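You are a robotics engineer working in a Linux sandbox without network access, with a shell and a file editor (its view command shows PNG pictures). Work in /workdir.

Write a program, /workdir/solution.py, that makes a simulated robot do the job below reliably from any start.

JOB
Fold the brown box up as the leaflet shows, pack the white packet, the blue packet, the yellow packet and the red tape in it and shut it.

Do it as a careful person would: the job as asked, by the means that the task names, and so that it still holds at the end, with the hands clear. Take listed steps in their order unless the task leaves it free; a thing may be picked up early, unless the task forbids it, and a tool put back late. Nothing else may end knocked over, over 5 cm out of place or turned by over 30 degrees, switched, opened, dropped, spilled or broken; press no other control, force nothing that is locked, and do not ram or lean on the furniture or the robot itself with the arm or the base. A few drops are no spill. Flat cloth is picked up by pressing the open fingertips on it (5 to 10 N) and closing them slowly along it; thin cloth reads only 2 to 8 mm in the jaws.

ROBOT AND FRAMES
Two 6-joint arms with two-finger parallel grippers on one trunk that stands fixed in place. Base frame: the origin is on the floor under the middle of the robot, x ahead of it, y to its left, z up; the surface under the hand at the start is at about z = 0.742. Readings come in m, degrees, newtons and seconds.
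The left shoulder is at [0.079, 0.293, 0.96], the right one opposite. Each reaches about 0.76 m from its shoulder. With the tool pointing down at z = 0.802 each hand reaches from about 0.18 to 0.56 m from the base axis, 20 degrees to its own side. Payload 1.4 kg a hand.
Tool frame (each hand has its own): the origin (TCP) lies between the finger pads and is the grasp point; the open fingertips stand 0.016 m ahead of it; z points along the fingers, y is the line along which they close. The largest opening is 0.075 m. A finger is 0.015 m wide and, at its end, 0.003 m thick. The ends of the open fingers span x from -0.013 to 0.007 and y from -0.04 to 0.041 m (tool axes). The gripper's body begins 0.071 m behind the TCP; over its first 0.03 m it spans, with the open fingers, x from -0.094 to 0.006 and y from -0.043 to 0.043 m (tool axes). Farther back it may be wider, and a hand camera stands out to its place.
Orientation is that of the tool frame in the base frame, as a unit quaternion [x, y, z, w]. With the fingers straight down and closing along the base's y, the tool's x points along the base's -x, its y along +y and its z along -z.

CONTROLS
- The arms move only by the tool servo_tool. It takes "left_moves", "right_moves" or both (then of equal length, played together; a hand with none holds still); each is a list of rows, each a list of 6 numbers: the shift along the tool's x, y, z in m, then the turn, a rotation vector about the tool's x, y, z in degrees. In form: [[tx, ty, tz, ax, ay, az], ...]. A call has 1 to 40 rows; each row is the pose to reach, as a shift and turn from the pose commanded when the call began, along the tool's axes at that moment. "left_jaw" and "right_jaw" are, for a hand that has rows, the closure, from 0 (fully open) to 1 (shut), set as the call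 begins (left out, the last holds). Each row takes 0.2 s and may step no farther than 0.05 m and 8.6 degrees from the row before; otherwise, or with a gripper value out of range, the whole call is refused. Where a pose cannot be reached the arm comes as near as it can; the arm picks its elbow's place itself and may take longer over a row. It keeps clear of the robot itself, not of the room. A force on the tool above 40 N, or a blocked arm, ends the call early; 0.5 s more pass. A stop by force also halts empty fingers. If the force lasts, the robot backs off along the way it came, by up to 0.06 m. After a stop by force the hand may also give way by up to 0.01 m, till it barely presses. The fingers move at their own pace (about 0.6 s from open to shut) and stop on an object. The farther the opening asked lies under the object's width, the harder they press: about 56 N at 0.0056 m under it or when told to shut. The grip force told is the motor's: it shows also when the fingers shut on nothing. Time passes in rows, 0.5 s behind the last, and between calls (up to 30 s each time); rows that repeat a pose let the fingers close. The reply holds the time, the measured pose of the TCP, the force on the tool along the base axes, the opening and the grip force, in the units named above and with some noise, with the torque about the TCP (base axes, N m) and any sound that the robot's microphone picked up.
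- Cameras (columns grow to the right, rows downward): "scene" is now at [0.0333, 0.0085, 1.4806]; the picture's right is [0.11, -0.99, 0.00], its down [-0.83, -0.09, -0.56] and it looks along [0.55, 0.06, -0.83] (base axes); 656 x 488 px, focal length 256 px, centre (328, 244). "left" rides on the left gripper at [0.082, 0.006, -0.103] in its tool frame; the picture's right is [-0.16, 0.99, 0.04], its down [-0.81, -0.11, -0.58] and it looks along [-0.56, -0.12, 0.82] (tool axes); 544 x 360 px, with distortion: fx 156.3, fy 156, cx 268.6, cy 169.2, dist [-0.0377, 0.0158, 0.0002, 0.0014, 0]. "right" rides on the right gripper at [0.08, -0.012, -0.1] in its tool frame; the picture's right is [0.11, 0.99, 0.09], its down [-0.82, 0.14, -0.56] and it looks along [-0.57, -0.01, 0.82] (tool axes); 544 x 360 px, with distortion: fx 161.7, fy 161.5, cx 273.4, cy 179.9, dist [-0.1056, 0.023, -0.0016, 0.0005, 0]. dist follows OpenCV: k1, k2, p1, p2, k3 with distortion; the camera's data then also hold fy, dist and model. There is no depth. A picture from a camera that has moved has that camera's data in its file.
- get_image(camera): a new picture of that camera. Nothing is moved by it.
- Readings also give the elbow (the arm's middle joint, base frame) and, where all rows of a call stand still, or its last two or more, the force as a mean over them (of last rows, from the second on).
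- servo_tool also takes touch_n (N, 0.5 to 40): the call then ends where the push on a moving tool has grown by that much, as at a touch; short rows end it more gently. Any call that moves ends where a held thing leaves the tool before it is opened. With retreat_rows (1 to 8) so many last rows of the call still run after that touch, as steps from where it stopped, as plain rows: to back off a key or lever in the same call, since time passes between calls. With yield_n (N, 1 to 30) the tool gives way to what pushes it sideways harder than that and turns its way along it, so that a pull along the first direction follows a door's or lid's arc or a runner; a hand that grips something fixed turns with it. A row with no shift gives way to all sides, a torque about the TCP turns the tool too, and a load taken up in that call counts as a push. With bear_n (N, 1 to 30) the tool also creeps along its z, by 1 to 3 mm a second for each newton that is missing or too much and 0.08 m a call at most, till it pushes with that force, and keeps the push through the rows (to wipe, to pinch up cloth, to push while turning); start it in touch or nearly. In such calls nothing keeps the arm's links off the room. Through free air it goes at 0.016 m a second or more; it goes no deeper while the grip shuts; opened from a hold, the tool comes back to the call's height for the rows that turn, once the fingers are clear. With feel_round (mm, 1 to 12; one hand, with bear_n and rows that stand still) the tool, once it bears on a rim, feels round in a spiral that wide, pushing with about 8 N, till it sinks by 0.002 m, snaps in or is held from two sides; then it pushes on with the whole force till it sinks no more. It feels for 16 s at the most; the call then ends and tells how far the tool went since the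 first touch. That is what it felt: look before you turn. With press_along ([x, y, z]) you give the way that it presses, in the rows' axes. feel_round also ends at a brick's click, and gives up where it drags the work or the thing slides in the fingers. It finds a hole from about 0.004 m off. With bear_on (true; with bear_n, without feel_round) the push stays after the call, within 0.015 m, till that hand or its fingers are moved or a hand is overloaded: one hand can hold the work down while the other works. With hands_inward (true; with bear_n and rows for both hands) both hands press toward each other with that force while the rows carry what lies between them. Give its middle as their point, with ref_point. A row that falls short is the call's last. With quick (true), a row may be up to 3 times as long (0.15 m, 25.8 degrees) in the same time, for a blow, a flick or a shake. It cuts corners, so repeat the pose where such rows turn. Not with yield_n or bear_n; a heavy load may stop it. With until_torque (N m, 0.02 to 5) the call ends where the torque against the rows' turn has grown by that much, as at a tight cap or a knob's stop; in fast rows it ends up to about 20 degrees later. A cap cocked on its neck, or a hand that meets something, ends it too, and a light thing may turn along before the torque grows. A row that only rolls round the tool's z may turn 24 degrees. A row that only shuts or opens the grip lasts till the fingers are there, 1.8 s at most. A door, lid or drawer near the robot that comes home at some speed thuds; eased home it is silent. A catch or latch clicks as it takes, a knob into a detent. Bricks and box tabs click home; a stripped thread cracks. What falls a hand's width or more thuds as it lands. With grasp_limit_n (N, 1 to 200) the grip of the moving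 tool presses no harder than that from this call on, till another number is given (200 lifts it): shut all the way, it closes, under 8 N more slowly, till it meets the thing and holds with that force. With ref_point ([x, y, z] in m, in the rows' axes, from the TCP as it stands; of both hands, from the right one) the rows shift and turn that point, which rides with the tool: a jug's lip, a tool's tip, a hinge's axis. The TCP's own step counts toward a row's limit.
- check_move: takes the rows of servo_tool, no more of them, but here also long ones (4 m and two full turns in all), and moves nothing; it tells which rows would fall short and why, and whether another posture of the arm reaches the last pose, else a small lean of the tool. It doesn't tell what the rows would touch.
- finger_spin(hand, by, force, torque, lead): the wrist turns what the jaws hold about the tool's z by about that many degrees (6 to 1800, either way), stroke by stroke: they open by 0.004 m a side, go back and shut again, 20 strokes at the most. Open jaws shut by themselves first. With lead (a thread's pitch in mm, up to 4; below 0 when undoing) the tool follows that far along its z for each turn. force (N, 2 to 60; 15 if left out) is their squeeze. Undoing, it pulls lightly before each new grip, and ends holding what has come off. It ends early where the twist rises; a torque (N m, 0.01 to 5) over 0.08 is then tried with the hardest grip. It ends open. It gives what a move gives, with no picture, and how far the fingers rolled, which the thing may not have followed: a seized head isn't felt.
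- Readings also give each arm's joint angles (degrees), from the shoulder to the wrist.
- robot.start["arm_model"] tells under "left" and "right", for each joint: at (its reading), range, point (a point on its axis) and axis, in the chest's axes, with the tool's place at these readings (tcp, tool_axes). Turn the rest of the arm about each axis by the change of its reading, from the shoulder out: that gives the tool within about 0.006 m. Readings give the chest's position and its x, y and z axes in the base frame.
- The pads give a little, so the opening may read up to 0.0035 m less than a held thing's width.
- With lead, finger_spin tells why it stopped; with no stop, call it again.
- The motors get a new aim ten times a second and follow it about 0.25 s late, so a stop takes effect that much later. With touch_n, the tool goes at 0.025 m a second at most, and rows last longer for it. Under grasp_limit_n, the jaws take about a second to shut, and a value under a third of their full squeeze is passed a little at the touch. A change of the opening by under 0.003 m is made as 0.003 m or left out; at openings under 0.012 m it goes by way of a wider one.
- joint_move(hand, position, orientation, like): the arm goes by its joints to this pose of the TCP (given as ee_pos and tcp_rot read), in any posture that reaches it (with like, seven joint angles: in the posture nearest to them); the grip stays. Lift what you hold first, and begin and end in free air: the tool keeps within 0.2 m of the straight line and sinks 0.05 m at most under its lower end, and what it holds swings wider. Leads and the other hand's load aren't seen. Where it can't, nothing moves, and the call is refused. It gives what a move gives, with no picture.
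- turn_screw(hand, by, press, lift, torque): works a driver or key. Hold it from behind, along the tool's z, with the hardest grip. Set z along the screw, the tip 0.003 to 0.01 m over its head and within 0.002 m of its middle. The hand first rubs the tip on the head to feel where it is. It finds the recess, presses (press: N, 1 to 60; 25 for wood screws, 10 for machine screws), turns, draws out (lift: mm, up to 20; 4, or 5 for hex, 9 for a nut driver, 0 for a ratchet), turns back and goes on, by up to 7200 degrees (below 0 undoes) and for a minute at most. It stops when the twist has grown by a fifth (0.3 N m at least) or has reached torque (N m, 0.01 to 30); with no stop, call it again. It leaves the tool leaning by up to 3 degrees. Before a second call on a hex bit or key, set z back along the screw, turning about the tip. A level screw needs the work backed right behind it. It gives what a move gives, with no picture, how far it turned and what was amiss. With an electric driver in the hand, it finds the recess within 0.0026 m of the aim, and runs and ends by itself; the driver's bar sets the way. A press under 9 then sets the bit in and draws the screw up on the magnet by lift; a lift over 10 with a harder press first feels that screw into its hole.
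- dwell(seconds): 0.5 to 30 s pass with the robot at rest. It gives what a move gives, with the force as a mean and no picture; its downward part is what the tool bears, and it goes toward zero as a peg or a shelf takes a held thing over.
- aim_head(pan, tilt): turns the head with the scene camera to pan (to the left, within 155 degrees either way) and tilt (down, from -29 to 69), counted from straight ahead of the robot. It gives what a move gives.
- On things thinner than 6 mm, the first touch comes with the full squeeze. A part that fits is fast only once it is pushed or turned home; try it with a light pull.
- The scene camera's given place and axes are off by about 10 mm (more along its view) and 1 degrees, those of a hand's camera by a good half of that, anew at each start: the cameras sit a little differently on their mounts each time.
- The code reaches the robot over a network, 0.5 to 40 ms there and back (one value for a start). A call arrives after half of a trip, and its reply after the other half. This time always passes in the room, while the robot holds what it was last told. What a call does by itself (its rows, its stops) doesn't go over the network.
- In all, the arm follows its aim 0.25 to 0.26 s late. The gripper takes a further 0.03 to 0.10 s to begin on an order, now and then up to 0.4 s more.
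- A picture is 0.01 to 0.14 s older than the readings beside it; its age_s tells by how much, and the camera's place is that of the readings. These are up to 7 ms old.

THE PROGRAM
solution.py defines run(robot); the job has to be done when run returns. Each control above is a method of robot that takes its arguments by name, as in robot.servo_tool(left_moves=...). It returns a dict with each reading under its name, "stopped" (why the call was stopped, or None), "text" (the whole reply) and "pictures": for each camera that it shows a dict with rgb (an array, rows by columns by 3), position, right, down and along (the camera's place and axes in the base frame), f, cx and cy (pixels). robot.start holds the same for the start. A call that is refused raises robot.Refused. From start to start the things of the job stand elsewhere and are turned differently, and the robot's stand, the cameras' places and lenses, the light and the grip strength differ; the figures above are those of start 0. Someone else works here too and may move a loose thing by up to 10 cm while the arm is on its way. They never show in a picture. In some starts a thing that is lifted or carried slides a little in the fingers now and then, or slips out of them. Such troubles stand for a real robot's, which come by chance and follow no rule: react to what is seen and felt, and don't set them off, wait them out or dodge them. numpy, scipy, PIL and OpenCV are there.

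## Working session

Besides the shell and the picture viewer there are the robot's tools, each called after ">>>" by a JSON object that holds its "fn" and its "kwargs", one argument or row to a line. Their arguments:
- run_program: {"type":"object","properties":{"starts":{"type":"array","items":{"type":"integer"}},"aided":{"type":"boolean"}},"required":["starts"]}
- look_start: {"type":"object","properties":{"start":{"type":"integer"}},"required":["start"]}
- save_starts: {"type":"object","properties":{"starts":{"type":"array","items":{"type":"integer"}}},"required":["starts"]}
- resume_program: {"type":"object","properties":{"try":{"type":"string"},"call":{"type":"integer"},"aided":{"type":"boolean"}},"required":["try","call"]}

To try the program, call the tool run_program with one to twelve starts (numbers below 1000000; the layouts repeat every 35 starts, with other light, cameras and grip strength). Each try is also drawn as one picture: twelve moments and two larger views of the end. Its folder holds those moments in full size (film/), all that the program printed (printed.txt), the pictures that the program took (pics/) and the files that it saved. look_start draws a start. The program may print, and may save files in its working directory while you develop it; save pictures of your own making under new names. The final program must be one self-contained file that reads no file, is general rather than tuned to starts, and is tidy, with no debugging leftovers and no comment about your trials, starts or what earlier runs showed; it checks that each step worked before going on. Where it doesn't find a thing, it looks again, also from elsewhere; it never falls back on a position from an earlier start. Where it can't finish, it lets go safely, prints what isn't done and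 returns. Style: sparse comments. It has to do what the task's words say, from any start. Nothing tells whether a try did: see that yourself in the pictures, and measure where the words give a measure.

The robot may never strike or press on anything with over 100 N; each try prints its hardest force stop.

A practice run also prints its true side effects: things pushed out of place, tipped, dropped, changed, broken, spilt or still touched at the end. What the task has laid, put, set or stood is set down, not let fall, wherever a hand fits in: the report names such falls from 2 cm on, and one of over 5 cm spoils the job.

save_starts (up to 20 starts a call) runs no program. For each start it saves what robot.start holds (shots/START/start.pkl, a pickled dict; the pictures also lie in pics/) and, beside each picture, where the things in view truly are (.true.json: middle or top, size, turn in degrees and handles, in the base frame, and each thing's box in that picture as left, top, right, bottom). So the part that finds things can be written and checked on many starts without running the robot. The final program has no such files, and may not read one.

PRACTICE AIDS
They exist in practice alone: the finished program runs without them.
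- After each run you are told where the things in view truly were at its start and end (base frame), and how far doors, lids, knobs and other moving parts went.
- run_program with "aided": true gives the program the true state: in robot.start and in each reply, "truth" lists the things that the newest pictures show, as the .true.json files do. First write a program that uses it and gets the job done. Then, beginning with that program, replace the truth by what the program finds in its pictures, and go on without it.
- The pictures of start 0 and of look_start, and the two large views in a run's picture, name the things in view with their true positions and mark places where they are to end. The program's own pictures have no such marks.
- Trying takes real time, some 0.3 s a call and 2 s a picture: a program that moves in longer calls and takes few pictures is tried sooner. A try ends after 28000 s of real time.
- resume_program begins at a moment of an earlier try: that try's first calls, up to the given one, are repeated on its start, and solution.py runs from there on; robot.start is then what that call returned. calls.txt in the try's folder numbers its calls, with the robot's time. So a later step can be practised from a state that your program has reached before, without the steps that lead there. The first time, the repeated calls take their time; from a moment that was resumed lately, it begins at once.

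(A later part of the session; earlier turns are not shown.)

```bash
cd /workdir; ls; ls dev; wc -l dev/{kin,arm,body,carton,vis,track,spot,rig,plan,watch,fold,pack,job,dbg,aided,x2,x6}.py
```

```text
dev
pics
runs
shots
solution.py
start0
view
aided.py
arm.py
b.sh
body.py
brief.py
build.py
carton.py
dbg.py
e1.py
e2.py
e3.py
e4.py
eall.sh
fold.py
i1.py
i2.py
i3.py
i4.py
i5.py
i6.py
i7.py
iall.sh
job.py
kin.py
last.sh
layouts.pkl
mall.sh
mock.py
mont.py
old
pack.py
plan.py
r1.py
r2.py
r3.py
r4.py
resume.txt
rig.py
show.py
spot.py
st1.py
t1.py
t2.py
t3.py
t4.py
t5.py
t6.py
t7.py
t8.py
track.py
vis.py
w1.py
watch.py
x1.py
x2.py
x3.py
x4.py
x5.py
x6.py
    93 dev/kin.py
   121 dev/arm.py
    67 dev/body.py
   116 dev/carton.py
   175 dev/vis.py
   247 dev/track.py
   102 dev/spot.py
   128 dev/rig.py
   263 dev/plan.py
   198 dev/watch.py
   431 dev/fold.py
   172 dev/pack.py
   186 dev/job.py
   114 dev/dbg.py
    12 dev/aided.py
     4 dev/x2.py
    11 dev/x6.py
  2440 total
```

```bash
cd /workdir/dev; cat job.py; cat dbg.py aided.py x2.py x6.py b.sh
```

```text
from pack import *

# ---------------------------------------------------------------- the job

PACKING = ("red tape", "white packet", "blue packet", "yellow packet")


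class Job(Packer):
    working = ()  # the creases that a mishap may have changed

    def possible(self, moves, pose, without=(), demand=0.3):
        """Whether the moves would have roomy ways with the box at a pose."""
        kept = self.box
        self.box, self.demand, self.ignored = Carton(pose, kept.angles), demand, without
        try:
            for move, *arguments in moves:
                next(move(*arguments))
            return True
        except NoWay:
            return False
        finally:
            self.box, self.demand, self.ignored = kept, 0.0, ()

    def act(self, move, *arguments):
        steps = move(*arguments)
        self.planned(move, arguments, next(steps))  #D next(steps)
        try:
            next(steps, None)
        except (NoWay, Setback) as setback:  #D except (NoWay, Setback):
            log('  SETBACK', setback)  #D
            self.withdraw()
            self.watch({name: self.box.angles[name] for name in self.working}, still=True)
            self.park(*self.arms)
            self.watch({name: self.box.angles[name] for name in self.working})

    def do(self, *move, then=()):
        """Makes a move; first brings the box to where it and the later ones can be made."""
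        for _ in range(5):
            try:
                for later, *arguments in then:
                    next(later(*arguments))
                return self.act(*move)
            except NoWay as lack:
                log('  no way', lack, WHYS); WHYS.clear()  #D
                if not self.make_way([move, *then]):
                    raise
        raise Failed("the box doesn't get to a place where it can be worked on")

    def make_way(self, moves):
        """Slides the box to where the moves can be made, and first takes the things out of its way."""
        for course, swept in self.courses():
            blocking = self.blocking(swept)
            clearing = [(self.carry, name, partial(self.spots, swept=swept)) for name in blocking]
            if self.possible(moves, course[-1], blocking) and self.possible([(self.drag, course)], course[0], blocking) \
                    and self.possible(clearing, course[0], demand=0.0):
                log('  course', six(course[-1])[[0, 1, 5]], blocking)  #D
                with suppress(NoWay):
                    for move in clearing:
                        self.act(*move)
                    if not self.blocking(swept):
                        self.act(self.drag, course)
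                return True
        return False

    def centre(self, gain=0.04):
        """Slides the box to a handier place, if there is one."""
        for course, swept in self.courses():
            if self.awkwardness(course[-1]) < self.awkwardness(course[0]) - gain and gap(course[0], course[-1])[0] > 0.012:
                if not self.blocking(swept) and self.possible([(self.drag, course)], course[0]):
                    return self.act(self.drag, course)

    def crease(self, name, enough, held):
        self.working = [name]
        for _ in range(14):
            angle = self.box.crease(name)[2]
            if angle >= enough * (1 - 0.05 * self.whim):
                self.whim = 0
                return
            if self.whim > 1:
                self.centre(-0.05)
            self.do(self.fold_ear if "ear" in name else self.lay_over if angle > 58 and name in SIDES else self.stroke, name, held)
            self.whim = min(self.whim + 0.4, 1.2) if self.box.crease(name)[2] < angle + 4 else 0
        raise Failed(f"the {name} doesn't stay folded")

    def front(self):
        mends = [(self.lock_front, 0), (self.mend_front,), (self.lock_front, -45), (self.lock_front, 45)]
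        for tries in range(14):
            self.working = STANDING
            wall, bend = self.box.angles["front wall"], self.box.angles["wall top"] + self.box.angles["inner wall"]
            if bend > 160:
                if self.clicks >= 2 or not mends:
                    return
                self.do(*mends.pop(0))
            elif bend > 42:
                self.do(self.roll_front)
            elif wall > 26:
                self.do(self.crease_top)
            else:
                self.crease("inner wall", min(10 + 3 * tries, 19), 50)
                self.working = STANDING
                self.do(self.raise_front)
        raise Failed("the front wall doesn't lock")

    def prepare(self):
        for arm in self.arms:
            self.jump(arm, arm.forward(np.r_[arm.inverse(arm.read)[0][0], arm.inverse(self.parked(arm))[0][1:]]))
            self.jump(arm, self.parked(arm))
        if not any(self.survey() for _ in range(3)):
            raise Failed("the cameras don't agree on the blank")
        self.census()

    def fold_tray(self):
        sides = SIDES[::1 if self.box.pose[0, 3] < 0.39 else -1]
        for side in sides[::1 if self.possible([(self.stroke, sides[0], 150)], self.box.pose, demand=0.0) else -1]:
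            self.crease(side, 83, 150)
            self.centre()
        for ear in ("left front", "right front", "left back", "right back"):
            self.crease(ear + " ear", 77, 150)
        self.front()

    def fold_lid(self):
        self.centre()
        for side in ("left", "right"):
            self.crease(side + " wing", 89, 165)
        self.crease("flap", 45, 97)
        self.working = COVER
        for _ in range(4):
            self.do(self.raise_back, then=[(self.shut,)])
            if self.box.angles["back wall"] > 28:
                return
        raise Failed("the back wall doesn't come up")

    def pack(self):
        self.working, relayed = (), []
        for _ in range(30):
            if missing := self.census():
                raise Failed("not found: the " + ", the ".join(missing))
            loose = [name for name in PACKING if not self.packed(self.things[name])]
            for name in self.unsettled - set(loose):
                self.unsettled.remove(name)
                with suppress(NoWay):
                    self.act(self.carry, name, self.slots)
                break
            else:
                if not loose:
                    return
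                self.pack_one(loose, relayed)
        raise Failed("the things don't get into the box")

    def pack_one(self, loose, relayed):
        """Takes one of the things into the box, or else nearer to it."""
        moves = [(self.carry, name, self.slots) for name in loose] + [(self.carry, name, self.spots) for name in loose]
        for move in [move for move in moves if relayed.count(move) < 2] + [(self.slide, name) for name in loose]:
            with suppress(NoWay):
                self.act(*move)
                relayed += [move] * (self.spots in move)
                return
        self.do(*moves[0])

    def close(self):
        self.working, pressed = COVER, False
        for _ in range(6):
            total, tucked = self.box.angles["back wall"] + self.box.angles["lid"], self.box.angles["flap"] > 78
            if tucked and total > (174 if pressed else 180):
                return
            pressed = tucked and total > 166
            self.do(self.press_lid if pressed else self.shut)
        raise Failed("the lid doesn't stay shut")

    def work(self):
        stages = {"find the box": self.prepare, "fold its walls": self.fold_tray, "fold its lid": self.fold_lid,
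                  "pack it": self.pack, "shut it": self.close}
        try:
            for task in list(stages):
                stages[task]()
                del stages[task]
        except (Failed, self.robot.Refused) as trouble:
            self.ended(trouble)  #D
            print(f"Not done: {', '.join(stages)} ({trouble}).")
            self.withdraw()
        with suppress(Failed):
            self.park(*self.arms)


def run(robot):
    Job(robot).work()
from job import *
import pickle, os, re, time
np.set_printoptions(precision=1, suppress=True, linewidth=220)
SHORT={'right side':'Rs','left side':'Ls','right front ear':'RFe','left front ear':'LFe','right back ear':'RBe','left back ear':'LBe','front wall':'fw','wall top':'top','inner wall':'in','back wall':'bw','lid':'lid','right wing':'Rw','left wing':'Lw','flap':'flap'}
def pname(t): return t['name'][10:].replace('lid ','')
class Spy:
    fine=False
    def __init__(self, robot, calls=0):
        self.r, self.calls, self.start, self.Refused, self.truth = robot, calls, robot.start, robot.Refused, robot.start.get('truth')
        self.known={t['name']:t for t in self.truth or []}; self.age={}
    def __getattr__(self, name):
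        def call(**k):
            self.calls += 1
            reply = getattr(self.r, name)(**k)
            self.truth = reply.get('truth'); self.reply={k:v for k,v in reply.items() if k!='pictures'}; self.time=reply.get('time_s',0)
            self.known.update({t['name']:t for t in self.truth or []}); self.age.update({t['name']:self.calls for t in self.truth or []})
            extra = [l[:150] for l in reply['text'].split('\n') if not re.match(r'(left|right)(_| joints)|time_s|chest|head|taken|stops so far|stopped in', l)]
            if extra or reply['stopped']: log('  #', self.calls, name, (reply['stopped'] or '')[:120], extra)
            return reply
        return call
    def moved(self,*a): pass
    def state(self):
        out = []
        for t in self.truth or []:
            if t['name'] == 'brown box': out.insert(0, "box%.0f,%.0f/%.0f"%(*np.array(t['centre'][:2])*1000,t['yaw'])+('/T%.0f'%t['tilt'] if t['tilt']>1 else ''))
            elif pname(t) in SHORT and 'now' in t: out.append(f"{SHORT[pname(t)]}={t['now']:.{int(Spy.fine and pname(t) in STANDING)}f}")
            elif t['name'] in SIZES: out.append(t['name'][0].upper()+"=%.0f,%.0f,%.0f/%.0f"%(*np.array(t['centre'])*1000,t['yaw'])+('/T%.0f'%t['tilt'] if t.get('tilt',0)>2 else ''))
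        return ' '.join(out[:1] + sorted(o for o in out[1:]))
def state_of(rig):
    d={k: v for k, v in rig.__dict__.items() if k not in ('arms','left','right','robot','views')}
    d['lenses']={k:pack_view(v,0) for k,v in rig.lenses.items()}; d.pop('fault',0); d['box']=(rig.box.pose,rig.box.angles); d['things']={n:(t.pose,t.size) for n,t in rig.things.items()}
    return rig.robot.calls,d,[dict(a.__dict__) for a in rig.arms],rig.robot.known
def save(rig, name=None):
    os.makedirs('st',exist_ok=True); pickle.dump(state_of(rig), open(f'st/{name or rig.robot.calls}.pkl', 'wb'))
def load(cls, robot, path):
    calls, d, arms, known = pickle.load(open('/workdir/runs/' + path.replace('/','/st/') + '.pkl', 'rb'))
    rig = cls.__new__(cls); rig.__dict__.update(d); rig.arms = []
    if robot: rig.robot = Spy(robot, calls); rig.robot.known={**known,**rig.robot.known}
    for a in arms:
        arm = Arm.__new__(Arm); arm.__dict__.update(a); rig.arms.append(arm)
    rig.left, rig.right = rig.arms
    rig.lenses={k:unpack_view(v) for k,v in d.get('lenses',{}).items()}; rig.box=Carton(*rig.box); rig.things={n:Thing(n,*v) for n,v in rig.things.items()}
    return rig
LAST=set()
def tell(rig, what, *arms):
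    global LAST
    B = invert(rig.box.pose); f=lambda v:','.join(f'{x:.0f}' for x in v)
    now=[w for w in rig.robot.state().replace('=-0','=0').split()]
    new=[w for w in now if w not in LAST and not (w.endswith('=0') and not any(l.startswith(w[:-1]) for l in LAST))]
    LAST={l for l in LAST if '=' in l and not any(l.split('=')[0]==w.split('=')[0] for w in now)}|set(now)
    log(f'  {rig.robot.calls} {what}:', *[f"{a.name[0]} {f(apply(B, a.pose[:3,3])*1000)} e{f(B[:3,:3]@(a.pose-a.goal)[:3,3]*1000)} F{f(B[:3,:3]@a.force)}"+(f" o{a.opening*1000:.1f}" if a.opening>.0005 else '') for a in arms], '|', *new)
def true_box(rig):
    angles=dict(rig.box.angles); pose=rig.box.pose
    for t in rig.robot.known.values():
        if pname(t) in angles and 'now' in t: angles[pname(t)]=t['now']
        if t['name']=='brown box': pose=rig.off@frame([*t['centre'][:2],pose[2,3]],turn(UP*t['yaw']))
    return Carton(pose,angles)
def true_thing(rig,name,like=None):
    t=rig.robot.known[name]; P=rig.off@frame([*t['centre'][:2],rig.table[2,3]],turn(UP*t['yaw']))
    if like is not None:
        P=min((P@frame(axes=turn(UP*a)) for a in (range(360) if 'tape' in name else (0,180))),key=lambda p:gap(p,like)[1]); P[2,3]=like[2,3]
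    return Thing(name,P)
def describe(w):
    return w.arm.name[0]+str(tuple(round(float(x)) for x in (*getattr(w,'dbg',()),*(getattr(w,k) for k in ('along','flip','lean','tilt') if hasattr(w,k))))).replace(' ','')+'%.1f'%w.ease
class Dev(Job):
    quiet=(); snaps=()
    def snap(self,*cams):
        os.makedirs('my',exist_ok=True)
        for c in cams or ('scene','left','right'):
            im=np.asarray(self.robot.get_image(camera=c)['pictures'][c]['rgb'])[...,::-1]; cv2.imwrite(f'my/{self.robot.calls%1000:03d}_{c}.png',im)
    def say(self,w,way):
        if w in self.snaps: self.snap(*self.snaps[w].split())
        if w in self.quiet: return
        if isinstance(way,Arm): return tell(self,w,way)
        a=way.arm; f=apply(invert(true_box(self).pose@invert(self.box.pose)@way.hinge if self.robot.truth else way.hinge)@a.pose,[[0,a.opening/2,0],[0,-a.opening/2,0]])[:,1:]*1000
        tell(self,w+" "+','.join('%.0f'%x for x in f[np.argsort(f[:,0])].ravel()),a)
    def planned(self,move,args,ways):
        WHYS.clear()
        if self.robot.calls: save(self)
        log(f'{self.robot.calls} {move.__name__}',*[a if isinstance(a,(str,int,float)) else getattr(a,'__name__','') for a in args],*map(describe,ways if isinstance(ways,tuple) else [ways]),*([six(args[0][-1])[[0,1,5]]] if move.__name__=='drag' else []))
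    def ended(self,e):
        import traceback
        log('END',self.robot.calls,repr(e),WHYS,[(f.name,f.lineno) for f in traceback.extract_tb(e.__traceback__)][-5:]); self.fault=e
    def watched(self,fit,evidence,expected,names,fixed,unsure):
        r=self.robot; b=fit.box; out=f'  {r.calls} see{len(evidence)} {fit.agreed:.2f}'
        shift=six(invert(expected.pose)@b.pose)[[0,1,5]]
        if np.abs(shift).max()>6: out+=' moved%.0f,%.0f/%.0f'%tuple(shift)
        T=None
        if r.truth:
            if not hasattr(self,'off'): t=r.known['brown box']; self.off=b.pose@invert(frame([*t['centre'][:2],b.pose[2,3]],turn(UP*t['yaw'])))
            T=true_box(self); e=six(invert(T.pose)@b.pose)[[0,1,5]]; fresh={pname(t) for t in r.truth}|{pname({'name':k}) for k,c in r.age.items() if c>r.calls-3}
            if np.abs(e*[1,1,2]).max()>4: out+=' POSE!%.0f,%.0f/%.0f'%tuple(e)
        for n in NAMES[1:]:
            bad=T and n in fresh and abs(T.angles[n]-b.angles[n])>8 and n not in fixed
            if n in fit.leads or bad: out+=f' {SHORT[n]}={b.angles[n]:.0f}'+(f'/{T.angles[n]:.0f}' if T and n in fresh else '')+'!'*bool(bad)+(f'?{fit.doubt(n):.0f}' if n in unsure else '')
        log(out); self.record('box',evidence,dict(angles=expected.angles,names=names,fixed=fixed,fit=(b.pose,b.angles)))
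    def record(self,kind,evidence,more):
        os.makedirs('rec',exist_ok=True)
        pickle.dump(dict(kind=kind,views=[pack_view(e.view) for e in evidence],state=state_of(self),age=dict(self.robot.age),**more),open(f'rec/{self.robot.calls}.pkl','wb'))
    def spotted(self,name,find,seen):
        r=self.robot; e=np.zeros(3)
        if r.truth and hasattr(self,'off') and name in self.things and r.age.get(name,0)>r.calls-3: e=six(invert(true_thing(self,name,self.things[name].pose).pose)@self.things[name].pose)[[0,1,5]]
        if np.abs(e).max()>7 or find.shown>.5 and find.fit<.6: log(f'  {r.calls} spot {name[0]} {seen} fit {find.fit:.2f} shown {find.shown:.1f} col {find.colour:.2f}',e)
    def census(self):
        if self.robot.truth and not hasattr(self,'off'): t=self.robot.known['brown box']; self.off=self.box.pose@invert(frame([*t['centre'][:2],self.box.pose[2,3]],turn(UP*t['yaw'])))
        c=self.robot.calls; missing=Job.census(self)
        if missing or self.robot.calls>c+4: log('  census',self.robot.calls-c,missing)
        return missing
    def sightings(self,evidence):
        if evidence and not os.path.exists(f'rec/{self.robot.calls}.pkl'): self.record('thing',evidence,{})
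        return Job.sightings(self,evidence)
def pack_view(v,k=1): return dict(rgb=cv2.imencode('.png',(k*v.rgb).astype(np.uint8))[1],focal=v.focal,centre=v.centre,dist=v.dist,given=v.given,pose=v.pose,arm=getattr(v.arm,'name',v.arm),angles=v.angles,hidden=np.packbits(v.hidden))
def unpack_view(d):
    v=View.__new__(View); v.__dict__.update(d); v.rgb=(v.rgb if v.rgb.ndim==3 else cv2.imdecode(v.rgb,1)).astype(np.float32); v.hidden=np.unpackbits(v.hidden).reshape(v.rgb.shape[:2]); return v
from dbg import *
QUIET=('tilt','press','close','start','squeeze','stand','pinched','dragged','break','over','lift')
def guarded(rig,f):
    try: f()
    except Exception as e: rig.ended(e)
    else: log('DONE',rig.robot.calls,rig.robot.time)
    save(rig)
def resumed(robot,cls=Dev):
    name=open('/workdir/dev/resume.txt').read().split()
    for n in name:
        rig=load(cls,robot,n); rig.quiet=(); rig.snaps=()
        if all(np.linalg.norm((a.read@invert(TIP))[:3,3]-robot.start[a.name+'_ee_pos'])<.0015 for a in rig.arms) and n.split('/')[0][3:]==os.path.basename(os.getcwd())[3:] or len(name)==1: return rig
from aided import *
def run(robot):
    rig=Dev(Spy(robot)); rig.quiet=QUIET
    guarded(rig,rig.work)
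from aided import *
def run(robot):
    s=resumed(robot); s.record=True; s.whim=0; s.snaps={'squeeze':'right'}
    def f():
        s.act(s.stroke,'right wing',158); s.snaps=()
        s.quiet=('tilt','press','close','start','squeeze','stand','pinched','dragged','break','lift','over')
        s.act(s.drag,[blend(s.box.pose,frame([.42,-.065,s.box.pose[2,3]],turn(180*UP)),k) for k in (0,.5,1)])
        for side in ("left", "right"): s.crease(side + " wing", 87, 158)
        s.crease("flap", 45, 97)
        s.do(s.raise_back, then=[(s.shut,)]); s.pack(); s.act(s.shut)
    guarded(s,f)
cd /workdir/dev; python3 build.py kin arm body carton vis track spot rig plan watch fold pack job dbg $@ && python3 -m pyflakes /workdir/solution.py 2>/dev/null | head; python3 -c "import ast;ast.parse(open(\"/workdir/solution.py\").read())"
```

```bash
cd /workdir/dev; cat rig.py plan.py
```

```text
from spot import *

# ---------------------------------------------------------------- robot

SEEN_FINGER = np.array([[3, 0, 0], [-4, 0, 0], [3, 3, 0], [-4, 3, 0], [8, 0, -70], [8, 34, -70], [-35, 0, -70], [-35, 28, -70], [5, 5, -90], [-60, 0, -90]]) * MM
SEEN_PALM = corners((-94, 8), (-48, 48), (-85, -125)) * MM
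PLATE = corners((-0.06, 0.125), (-0.405, 0.405), [0.893])


class Rig:
    def __init__(self, robot):
        self.robot = robot
        start = robot.start
        self.arms = [Arm(name, start["arm_model"][name], start["chest position"]) for name in ("left", "right")]
        self.left, self.right = self.arms
        self.head, self.clicks = np.eye(4), 0
        self.note(start)
        for arm in self.arms:
            arm.aim = arm.goal = arm.read
            arm.bracket = invert(arm.read) @ View(start["pictures"][arm.name]).given

    def note(self, reply):
        for arm in self.arms:
            axes = Rotation.from_quat(reply[arm.name + "_tcp_rot"]).as_matrix()
            arm.read = frame(reply[arm.name + "_ee_pos"], axes) @ TIP
            arm.opening, arm.force = reply[arm.name + "_opening"], np.array(reply[arm.name + "_wrist_force"])
        return self.hear(reply)

    def hear(self, reply):
        self.clicks += sum(line.count("click") for line in reply["text"].splitlines() if line.startswith("heard"))
        return reply

    def dwell(self, seconds):
        self.note(self.robot.dwell(seconds=seconds))

    def shape(self, arm, pose, opening):
        angles = arm.solve(pose)[0]
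        return Shape(arm, angles, opening, arm.base(angles))

    def look(self, arm=None):
        name = arm.name if arm else "scene"
        view = View(self.hear(self.robot.get_image(camera=name))["pictures"][name])
        if arm:
            angles = arm.inverse(view.given @ invert(arm.bracket))[0]
            view.arm, view.angles = arm, angles + arm.sag(angles) - SAG * arm.torques(angles, arm.push)
        view.pose = view.placed(self.head)
        view.hide(apply(invert(view.pose), PLATE))
        for other in self.arms:
            if other is arm:
                finger = SEEN_FINGER + EY * arm.opening / 2
                for body in (SEEN_PALM, finger, finger * [1, -1, 1]):
                    view.hide(apply(invert(arm.bracket @ arm.mount), body))
            else:
                for body in self.shape(other, other.pose, other.opening).bodies():
                    view.hide(apply(invert(view.pose), body))
        return view

    def jump(self, arm, pose):
        tcp = arm.forward(arm.motors(pose)[0]) @ invert(TIP)
        self.note(self.robot.joint_move(hand=arm.name, position=tcp[:3, 3].tolist(),
                                        orientation=Rotation.from_matrix(tcp[:3, :3]).as_quat().tolist()))
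        arm.aim, arm.goal = tcp @ TIP, pose

    def send(self, rows, jaws=None, **options):
        """Plays rows of motor-side poses."""
        count = max(len(r) for r in rows.values())
        rows = {arm: r + [r[-1]] * (count - len(r)) for arm, r in rows.items()}
        for first in range(0, count, 40):
            call = dict(options)
            for arm, poses in rows.items():
                steps = [TIP @ invert(arm.aim) @ pose @ invert(TIP) for pose in poses[first:first + 40]]
                call[arm.name + "_moves"] = [[*map(float, s[:3, 3]), *map(float, turn_vector(s[:3, :3]))] for s in steps]
                if jaws and arm in jaws:
                    call[arm.name + "_jaw"] = float(np.clip(1 - jaws[arm] / 0.075, 0, 1))
            reply = self.note(self.robot.servo_tool(**call))
            short = reply["stopped"] or "out of reach" in reply["text"]
            for arm, poses in rows.items():
                arm.aim = poses[first:first + 40][-1]
            for arm in self.arms if reply["stopped"] else rows if short else ():
                arm.aim, arm.goal, arm.push = arm.read, arm.pose, np.zeros(6)
            self.robot.moved(self, {a: p[first:first + 40] for a, p in rows.items()}, reply)  #D
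            if short:
                break
        return reply

    def move(self, paths, speed=0.08, jaws=None, wait=0, **options):
        """Moves the fingertips in straight lines. A path's entry is a pose, or a pose with the force to push with."""
        paths = {arm: [(arm.goal, arm.push)] + [w if isinstance(w, tuple) else (w, np.zeros(6))
                                                for w in (p if isinstance(p, list) else [p])] for arm, p in paths.items()}
        rows, last = {arm: [] for arm in paths}, {arm: arm.motors(arm.goal)[0] for arm in paths}
        for k in range(1, max(map(len, paths.values()))):
            legs = {arm: (*p[min(k - 1, len(p) - 1)], *p[min(k, len(p) - 1)]) for arm, p in paths.items()}
            count = int(1 + max(max(gap(a, b)[0] / (0.2 * speed), gap(a, b)[1] / 7 + np.linalg.norm(f - g) / 4)
                                for a, f, b, g in legs.values()))
            for arm, (a, f, b, g) in legs.items():
                for share in np.arange(1, count + 1) / count:
                    arm.goal, arm.push = blend(a, b, share), f + share * (g - f)
                    angles, give = arm.motors(arm.goal, arm.push)
                    arm.lead, last[arm] = np.clip(arm.lead + 2 * (angles - last[arm]), -FRICTION, FRICTION), angles
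                    rows[arm].append(arm.forward(angles + give + arm.lead))
        return self.send({arm: r + r[-1:] * wait for arm, r in rows.items()}, jaws, **options)

    def swing(self, arm, pose, route=(), opening=None):
        """Moves by the joints, through the postures of a route."""
        stops = [arm.inverse(arm.aim)[0], *(angles - arm.offsets for angles in route), arm.motors(pose)[0]]
        arm.goal, arm.push, arm.lead = pose, np.zeros(6), np.clip(stops[-1] - stops[-2], -FRICTION, FRICTION)
        stops[-1], rows = stops[-1] + arm.lead, []
        for a, b in zip(stops, stops[1:]):
            for count in range(1, 200):
                poses = [arm.forward(angles) for angles in np.linspace(a, b, count + 1)]
                if all(np.all(np.less(gap(p, q), (0.035, 8))) for p, q in zip(poses, poses[1:])):
                    break
            rows += poses[1:] + poses[-1:]
        return self.send({arm: rows}, None if opening is None else {arm: opening})

    def settle(self, arm, pose, within=0.001, tries=3):
        for _ in range(tries):
            miss = pose[:3, 3] - arm.pose[:3, 3]
            if np.linalg.norm(miss) < within:
                break
            self.move({arm: frame(miss) @ arm.goal}, wait=1)

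    def parked(self, arm):
        side = 1 if arm is self.left else -1
        return frame([0.2, 0.52 * side, 1.0], turn(UP * 55 * side) @ DOWN)

    def out(self, arm):
        return gap(arm.goal, self.parked(arm))[0] > 0.02
from rig import *

# ---------------------------------------------------------------- planning


class Stance:
    """A hand's pose and opening, the force and torque that it pushes with, and the box as it then is."""

    def __init__(self, pose, opening=0.0, push=(), box=None):
        self.pose, self.opening, self.push, self.box = pose, opening, np.r_[push, np.zeros(6)][:6], box

    def but(self, **changes):
        return Stance(**{**vars(self), **changes})

    def shifted(self, shift):
        return self.but(pose=frame(shift) @ self.pose, push=())

    def backed(self, distance):
        return self.shifted(-distance * self.pose[:3, 2])


class Straddle(SimpleNamespace):
    """A way to hold the jaws across a crease. Places are (out, up) in mm from the crease."""

    def at(self, inner, tilt, opening, press=0.0, share=0.0, moment=0.0, drag=0.0):
        """The inner fingertip at a place; the press acts that share of the way to the outer one."""
        axes = turn(tilt * EX)
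        across = axes[:, 1] * opening * MM
        middle = np.r_[self.along, inner] * MM + across / 2 + axes[:, 2] * 7.5 * MM * abs(sind(self.lean))
        pose = self.hinge @ frame(middle, axes @ turn(self.lean * EY) @ turn(self.flip * UP) @ DOWN)
        torque = np.cross(self.hinge[:3, :3] @ across * (share - 0.5), -press * UP) + moment * self.hinge[:3, 0]
        return Stance(pose, opening * MM, np.r_[-press * UP - drag * self.hinge[:3, 1], torque])

    def around(self, box, name, radius, opening=0.0):
        """The fingers to both sides of a panel, that far from its crease."""
        way = Straddle(**{**vars(self), "hinge": box.frames[name] @ PANELS[name].hinge})
        return way.at((radius, opening / 2), -90, opening).but(box=box)


class Poke(SimpleNamespace):
    """A way to hold the fingers, with fixed axes, against the card."""

    EDGES = np.vstack([np.linspace(FINGER[k], FINGER[k + 4], 25) * [1, sign, 1] for k in (1, 3) for sign in (1, -1)])

    def at(self, place, press=0.0, opening=0.0):
        """The fingertips' lowest corner at the height of a place."""
        rise = np.abs(self.axes[2, :2]) @ [0.0075, 0.003 + opening / 2]
        return Stance(frame(place + rise * UP, self.axes), opening, -press * UP)

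    def against(self, box, name, point, force=0.0, palm=False, opening=0.0):
        """At a point (mm, in the hinge's frame) of a panel's outer face."""
        panel, face = PANELS[name], box.frames[name]
        axes = face[:3, :3].T @ self.axes
        tip = apply(panel.hinge, np.r_[point, 0] * MM) - np.sign(self.axes[2, 1]) * axes[:, 1] * opening / 2
        hand = np.vstack([self.EDGES, *[KNUCKLE, KNUCKLE * [1, -1, 1]] * palm])
        edges = (tip + np.vstack([hand + np.sign(hand) * EY * opening / 2, *[PALM] * palm]) @ axes.T) / MM
        sunk = np.max(edges[panel.outside(edges) < 0, 2]) + CARD / 2
        return Stance(frame(apply(face, tip - sunk * MM * UP), self.axes), opening, force * face[:3, 2], box)


def first(ways, what):
    for way in ways:
        return way
    raise NoWay(f"no hand gets at {what}")


class Planner(Rig):
    demand, whim, ignored = 0.0, 0.0, ()
    random = np.random.default_rng(0)

    def other(self, arm):
        return self.left if arm is self.right else self.right

    def straddles(self, name, places, leans=(0,), tilts=(0,), arms=None):
        hinge = self.box.crease(name)[0]
        return [Straddle(arm=arm, hinge=hinge, along=along, flip=flip, lean=lean, tilt=tilt,
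                         cost=abs(lean) / 60 + abs(along - places[0]) / 400 + (tilts[0] - tilt) / 25)
                for arm, along, flip, lean, tilt in product(arms or self.arms, places, (0, 180), leans, tilts)]

    def pokes(self, place, leans=(15, 0, 30, 42), rolls=(0, -45, 45, -90, 90), banks=(0,), arms=None):
        """Ways that lean out from the shoulder."""
        ways = []
        for arm, lean, roll, bank in product(arms or self.arms, leans, rolls, banks):
            heading = np.degrees(np.arctan2(*(place - arm.points[0])[1::-1]))
            axes = turn(heading * UP) @ turn(-lean * EY) @ turn(bank * EX) @ turn(roll * UP) @ DOWN
            ways.append(Poke(arm=arm, axes=axes, place=place, cost=(abs(lean - leans[0]) + abs(bank)) / 60 + abs(roll) / 400))
            ways[-1].dbg = lean, roll, bank  #D
        return ways

    def squared(self, arm, tilts, leans=(0, 15, -15, 30, -30, 40), spins=(0, 180), **more):
        """Ways that are square to the box: tilted toward its front and leaning toward its right."""
        return [Poke(arm=arm, axes=self.box.pose[:3, :3] @ turn(tilt * EX) @ turn(lean * EY) @ turn(spin * UP) @ DOWN,
                     dbg=(tilt, lean, spin),  #D
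                     cost=abs(lean) / 60 + abs(tilt - tilts[0]) / 40, **more) for tilt, lean, spin in product(tilts, leans, spins)]

    def clutter(self, but=()):
        return np.vstack([self.beyond] + [thing.cloud for name, thing in self.things.items() if name not in (*but, *self.ignored)])

    def on_table(self, points):
        """How far inside the table's edges points lie."""
        local = apply(invert(self.table), points)[..., :2]
        return np.min(np.minimum(local - TABLE[0] * MM, TABLE[2] * MM - local))

    def room(self, arm, angles, opening, cloud, touched, others):
        """How free a posture is: under 0 it is barred, from 1 on it is roomy."""
        shape = Shape(arm, angles, opening, arm.base(angles))
        lowest = min(shape.corners[8:, 2].min(), (shape.balls[:, 2] - shape.RADII).min())
        rooms = (shape.from_trunk() - 0.02, shape.distance(self.leaflet) - 0.01, lowest - self.table[2, 3] - 0.006,
                 min(map(shape.from_arm, others)) - 0.025, 2 * (shape.distance(cloud) - 0.003),
                 2 * (shape.distance(touched, fingers=False) - 0.003))
        self.why = "plate leaflet table arm things touched".split()[np.argmin(rooms)]  #D
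        return min(rooms) / 0.015

    def ease(self, arm, path, touched, others):
        """The least room along a path of stances."""
        least, postures = 1.0, []
        for stance in path:
            angles, margin = arm.solve(stance.pose)
            self.why = "reach"  #D
            if margin > 0 and np.any(stance.push):
                (asked, give), force = arm.motors(stance.pose, stance.push), stance.push[:3]
                asked = asked + give
                margin = min(margin, arm.margin(asked), 8 * (24.6 - np.abs(give).max()))
                least = min(least, Shape(arm, asked, stance.opening).from_trunk() / 0.015 - 1)
                if least < self.demand: self.why = "virtual"  #D
                if force[2] < -6:
                    least = min(least, self.on_table(stance.pose[:3, 3] + np.cross(force, stance.push[3:]) / (force @ force)) / 0.015 - 0.7)
                    if least < self.demand and self.why == "reach": self.why = "edge"  #D
            least = min(least, (margin - 1) / 8)
            if least < self.demand or postures and abs(angles[5] - postures[-1][5]) > 120:
                return -1
            postures.append(angles)
        for angles, stance in zip(postures, path):
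            box = stance.box or self.box
            cloud = np.vstack([self.clutter(touched), box.cloud(set(PANELS) - set(touched))])
            least = min(least, self.room(arm, angles, stance.opening, cloud, box.cloud(set(PANELS) & set(touched)), others))
            if least < self.demand:
                self.why += str(path.index(stance))  #D
                break
        return least

    def ranked(self, ways, path, touched=(), beside=None):
        """The ways that are free along their paths, best first. The other arm is parked or at the stances beside."""
        others = {self.other(arm): [self.shape(arm, stance.pose, stance.opening) for stance in beside or [Stance(self.parked(arm))]]
                  for arm in self.arms}
        queue = sorted((way.cost - 1 + self.whim * self.random.random(), k, False) for k, way in enumerate(ways))
        while queue:
            cost, k, tried = heapq.heappop(queue)
            way = ways[k]
            if tried:
                yield way
                continue
            way.path = path(way)
            ease = self.ease(way.arm, way.path, touched, others[way.arm])
            way.ease = ease; WHYS[self.why] = WHYS.get(self.why, 0) + 1  #D
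            if ease >= self.demand:
                heapq.heappush(queue, (cost + 1 - ease, k, True))

    def pins(self, way, spots, force, beside=None):
        """Ways for the other hand to hold the box down at one of the spots (mm on the flat blank)."""
        def path(pin):
            stance = pin.at(pin.place, force)
            return [stance.backed(0.08), stance.backed(0.04), *(stance.but(box=other.box) for other in beside[1:] if other.box), stance]

        beside = beside or way.path[::len(way.path) // 6 + 1] + way.path[-1:]
        ways = [pin for spot in spots for pin in self.pokes(apply(self.box.pose, np.r_[spot, CARD / 2] * MM),
                                                            banks=(0, -20, 20, -35, 35), arms=[self.other(way.arm)])]
        touched = {name for name, panel in PANELS.items() if panel.outside(np.array(spots)).min() < 0}
        return self.ranked(ways, path, touched, beside)

    def pinned(self, ways, spots, force):
        return ((way, pin) for way in islice(ways, 3) for pin in self.pins(way, spots, force))

    def travel(self, arm, stance):
        """Takes a hand through free air to a stance."""
        start, end = arm.solve(arm.goal)[0], arm.solve(stance.pose)[0]
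        other = self.shape(self.other(arm), self.other(arm).goal, self.other(arm).opening)
        cloud, opening, table = np.vstack([self.clutter(), self.box.cloud()]), max(arm.opening, stance.opening or 0), self.table[2, 3]

        def room(angles):
            tips = apply(arm.base(angles) @ arm.forward(angles), [[0, -opening / 2, 0], [0, opening / 2, 0]])
            return min(self.room(arm, angles, opening, cloud, cloud[:0], [other]), (tips[:, 2].min() - table) / 0.015)

        def raised(pose, height):
            place = np.r_[pose[:2, 3], max(pose[2, 3], table + height)]
            return np.clip(arm.solve(frame(place, pose[:3, :3]))[0], *(arm.range + [10, -10]).T)

        def drawn_in(angles, posture):
            return np.r_[angles[0], posture, angles[5]]

        routes = [[]] + [[raised(arm.goal, h), raised(stance.pose, h)] for h in (0.1, 0.15, 0.22)]
        routes += [[route[0], drawn_in(start, posture), drawn_in(end, posture), route[1]]
                   for posture in ([15, 95, 65, 90], [-10, 105, 50, 90], [-20, 85, 50, 90]) for route in routes[1:3]]
        ends, best = (room(start), room(end)), (-np.inf, None)
        for route in routes:
            stops = [start, *route, end]
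            path = np.vstack([np.linspace(a, b, int(np.max(np.abs(b - a) / [2, 2, 2, 5, 5, 8])) + 2) for a, b in zip(stops, stops[1:])])
            away = [np.max(np.abs(path - angles) / [4, 4, 4, 10, 10, 20], 1) for angles in (start, end)]
            wanted = np.minimum(1.5, np.minimum(ends[0] + away[0] / 2, ends[1] + away[1] / 2) - 0.3)
            lack = min(room(angles) - want for angles, want in zip(path, wanted))
            best = max(best, (lack, route), key=lambda found: found[0])
            if lack >= 0:
                break
        if best[0] < 0: log('  travel lacks %.1f' % best[0], len(best[1]), arm.name, np.round(ends, 1))  #D
        if best[0] < -1.6:
            raise NoWay(f"the {arm.name} arm has no free way")
        self.swing(arm, stance.pose, best[1], stance.opening)
        if np.abs(arm.inverse(arm.read)[0] - arm.motors(stance.pose)[0]).max() > 0.8:
            self.jump(arm, stance.pose)

    def park(self, *arms):
        for arm in arms:
            if self.out(arm):
                self.travel(arm, Stance(self.parked(arm), None))

    def go(self, arm, *stances, **options):
        """Goes through stances. A stop because something has left the jaws slackens both arms; they take up their stances again."""
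        jaws, other = options.pop("jaws", {arm: stances[-1].opening}), self.other(arm)
        paths, kept = {arm: [(stance.pose, stance.push) for stance in stances]}, [(other.goal, other.push)]
        for _ in range(4):
            stopped = self.move(paths, jaws=jaws, **options)["stopped"]
            if "held thing" not in (stopped or "") or arm.opening < 0.0012:
                break
            paths = {arm: paths[arm][-1:], other: kept}
        if stopped:
            raise Setback(f"the {arm.name} hand was stopped")

    def land(self, arm, above, stance):
        """Comes down to a stance and lets its push build up."""
        self.travel(arm, above)
        self.go(arm, stance.shifted(0.005 * unit((above.pose - stance.pose)[:3, 3])))
        self.settle(arm, arm.goal)
        light = unit(stance.push) * min(np.linalg.norm(stance.push), 4.5)
        self.go(arm, *(stance.but(push=light * k / 3) for k in range(4)), stance, speed=0.013, wait=1)

    def leave(self, arm, above):
        self.go(arm, above.but(pose=blend(arm.goal, above.pose, 0.02)), above)

    def lift_off(self, arm, above):
        """Draws the open jaws off the card. Card that springs against them would be taken along, so they open wider on the way."""
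        self.go(arm, above.but(pose=blend(arm.goal, above.pose, 0.3), opening=0.075), wait=2)
        self.go(arm, above, jaws=None)

    def insist(self, arm, stance, most, what):
        """Goes to a stance against a load, pushing with as much as it takes up to a limit."""
        for _ in range(5):
            push = arm.push + 0.7 * arm.lack()
            self.go(arm, stance.but(push=push * most / max(np.linalg.norm(push), most)), speed=0.04)
            if gap(arm.pose, arm.goal)[0] < 0.005:
                break
        if gap(arm.pose, arm.goal)[0] > 0.012 or arm.opening > stance.opening + 0.005:
            raise Setback(what + " jams")

    def withdraw(self):
        """Takes the load off the hands, then lets go and takes them off the work."""
        stances = {arm: Stance(arm.pose, min(arm.opening + 0.024 * (arm.opening > 0.0005), 0.075))
                   for arm in self.arms if self.out(arm)}
        if stances:
            rise = np.clip(self.table[2, 3] + 0.1 - min(arm.pose[2, 3] for arm in stances), 0.01, 0.1)
            self.move({arm: [here.pose, here.backed(0.003).pose] for arm, here in stances.items()}, wait=2)
            for back, up in ((0.005, 0), (rise / 2, rise / 2)):
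                self.move({arm: here.backed(back).shifted(up * UP).pose for arm, here in stances.items()},
                          jaws={arm: here.opening for arm, here in stances.items()}, wait=2, grasp_limit_n=200)
```

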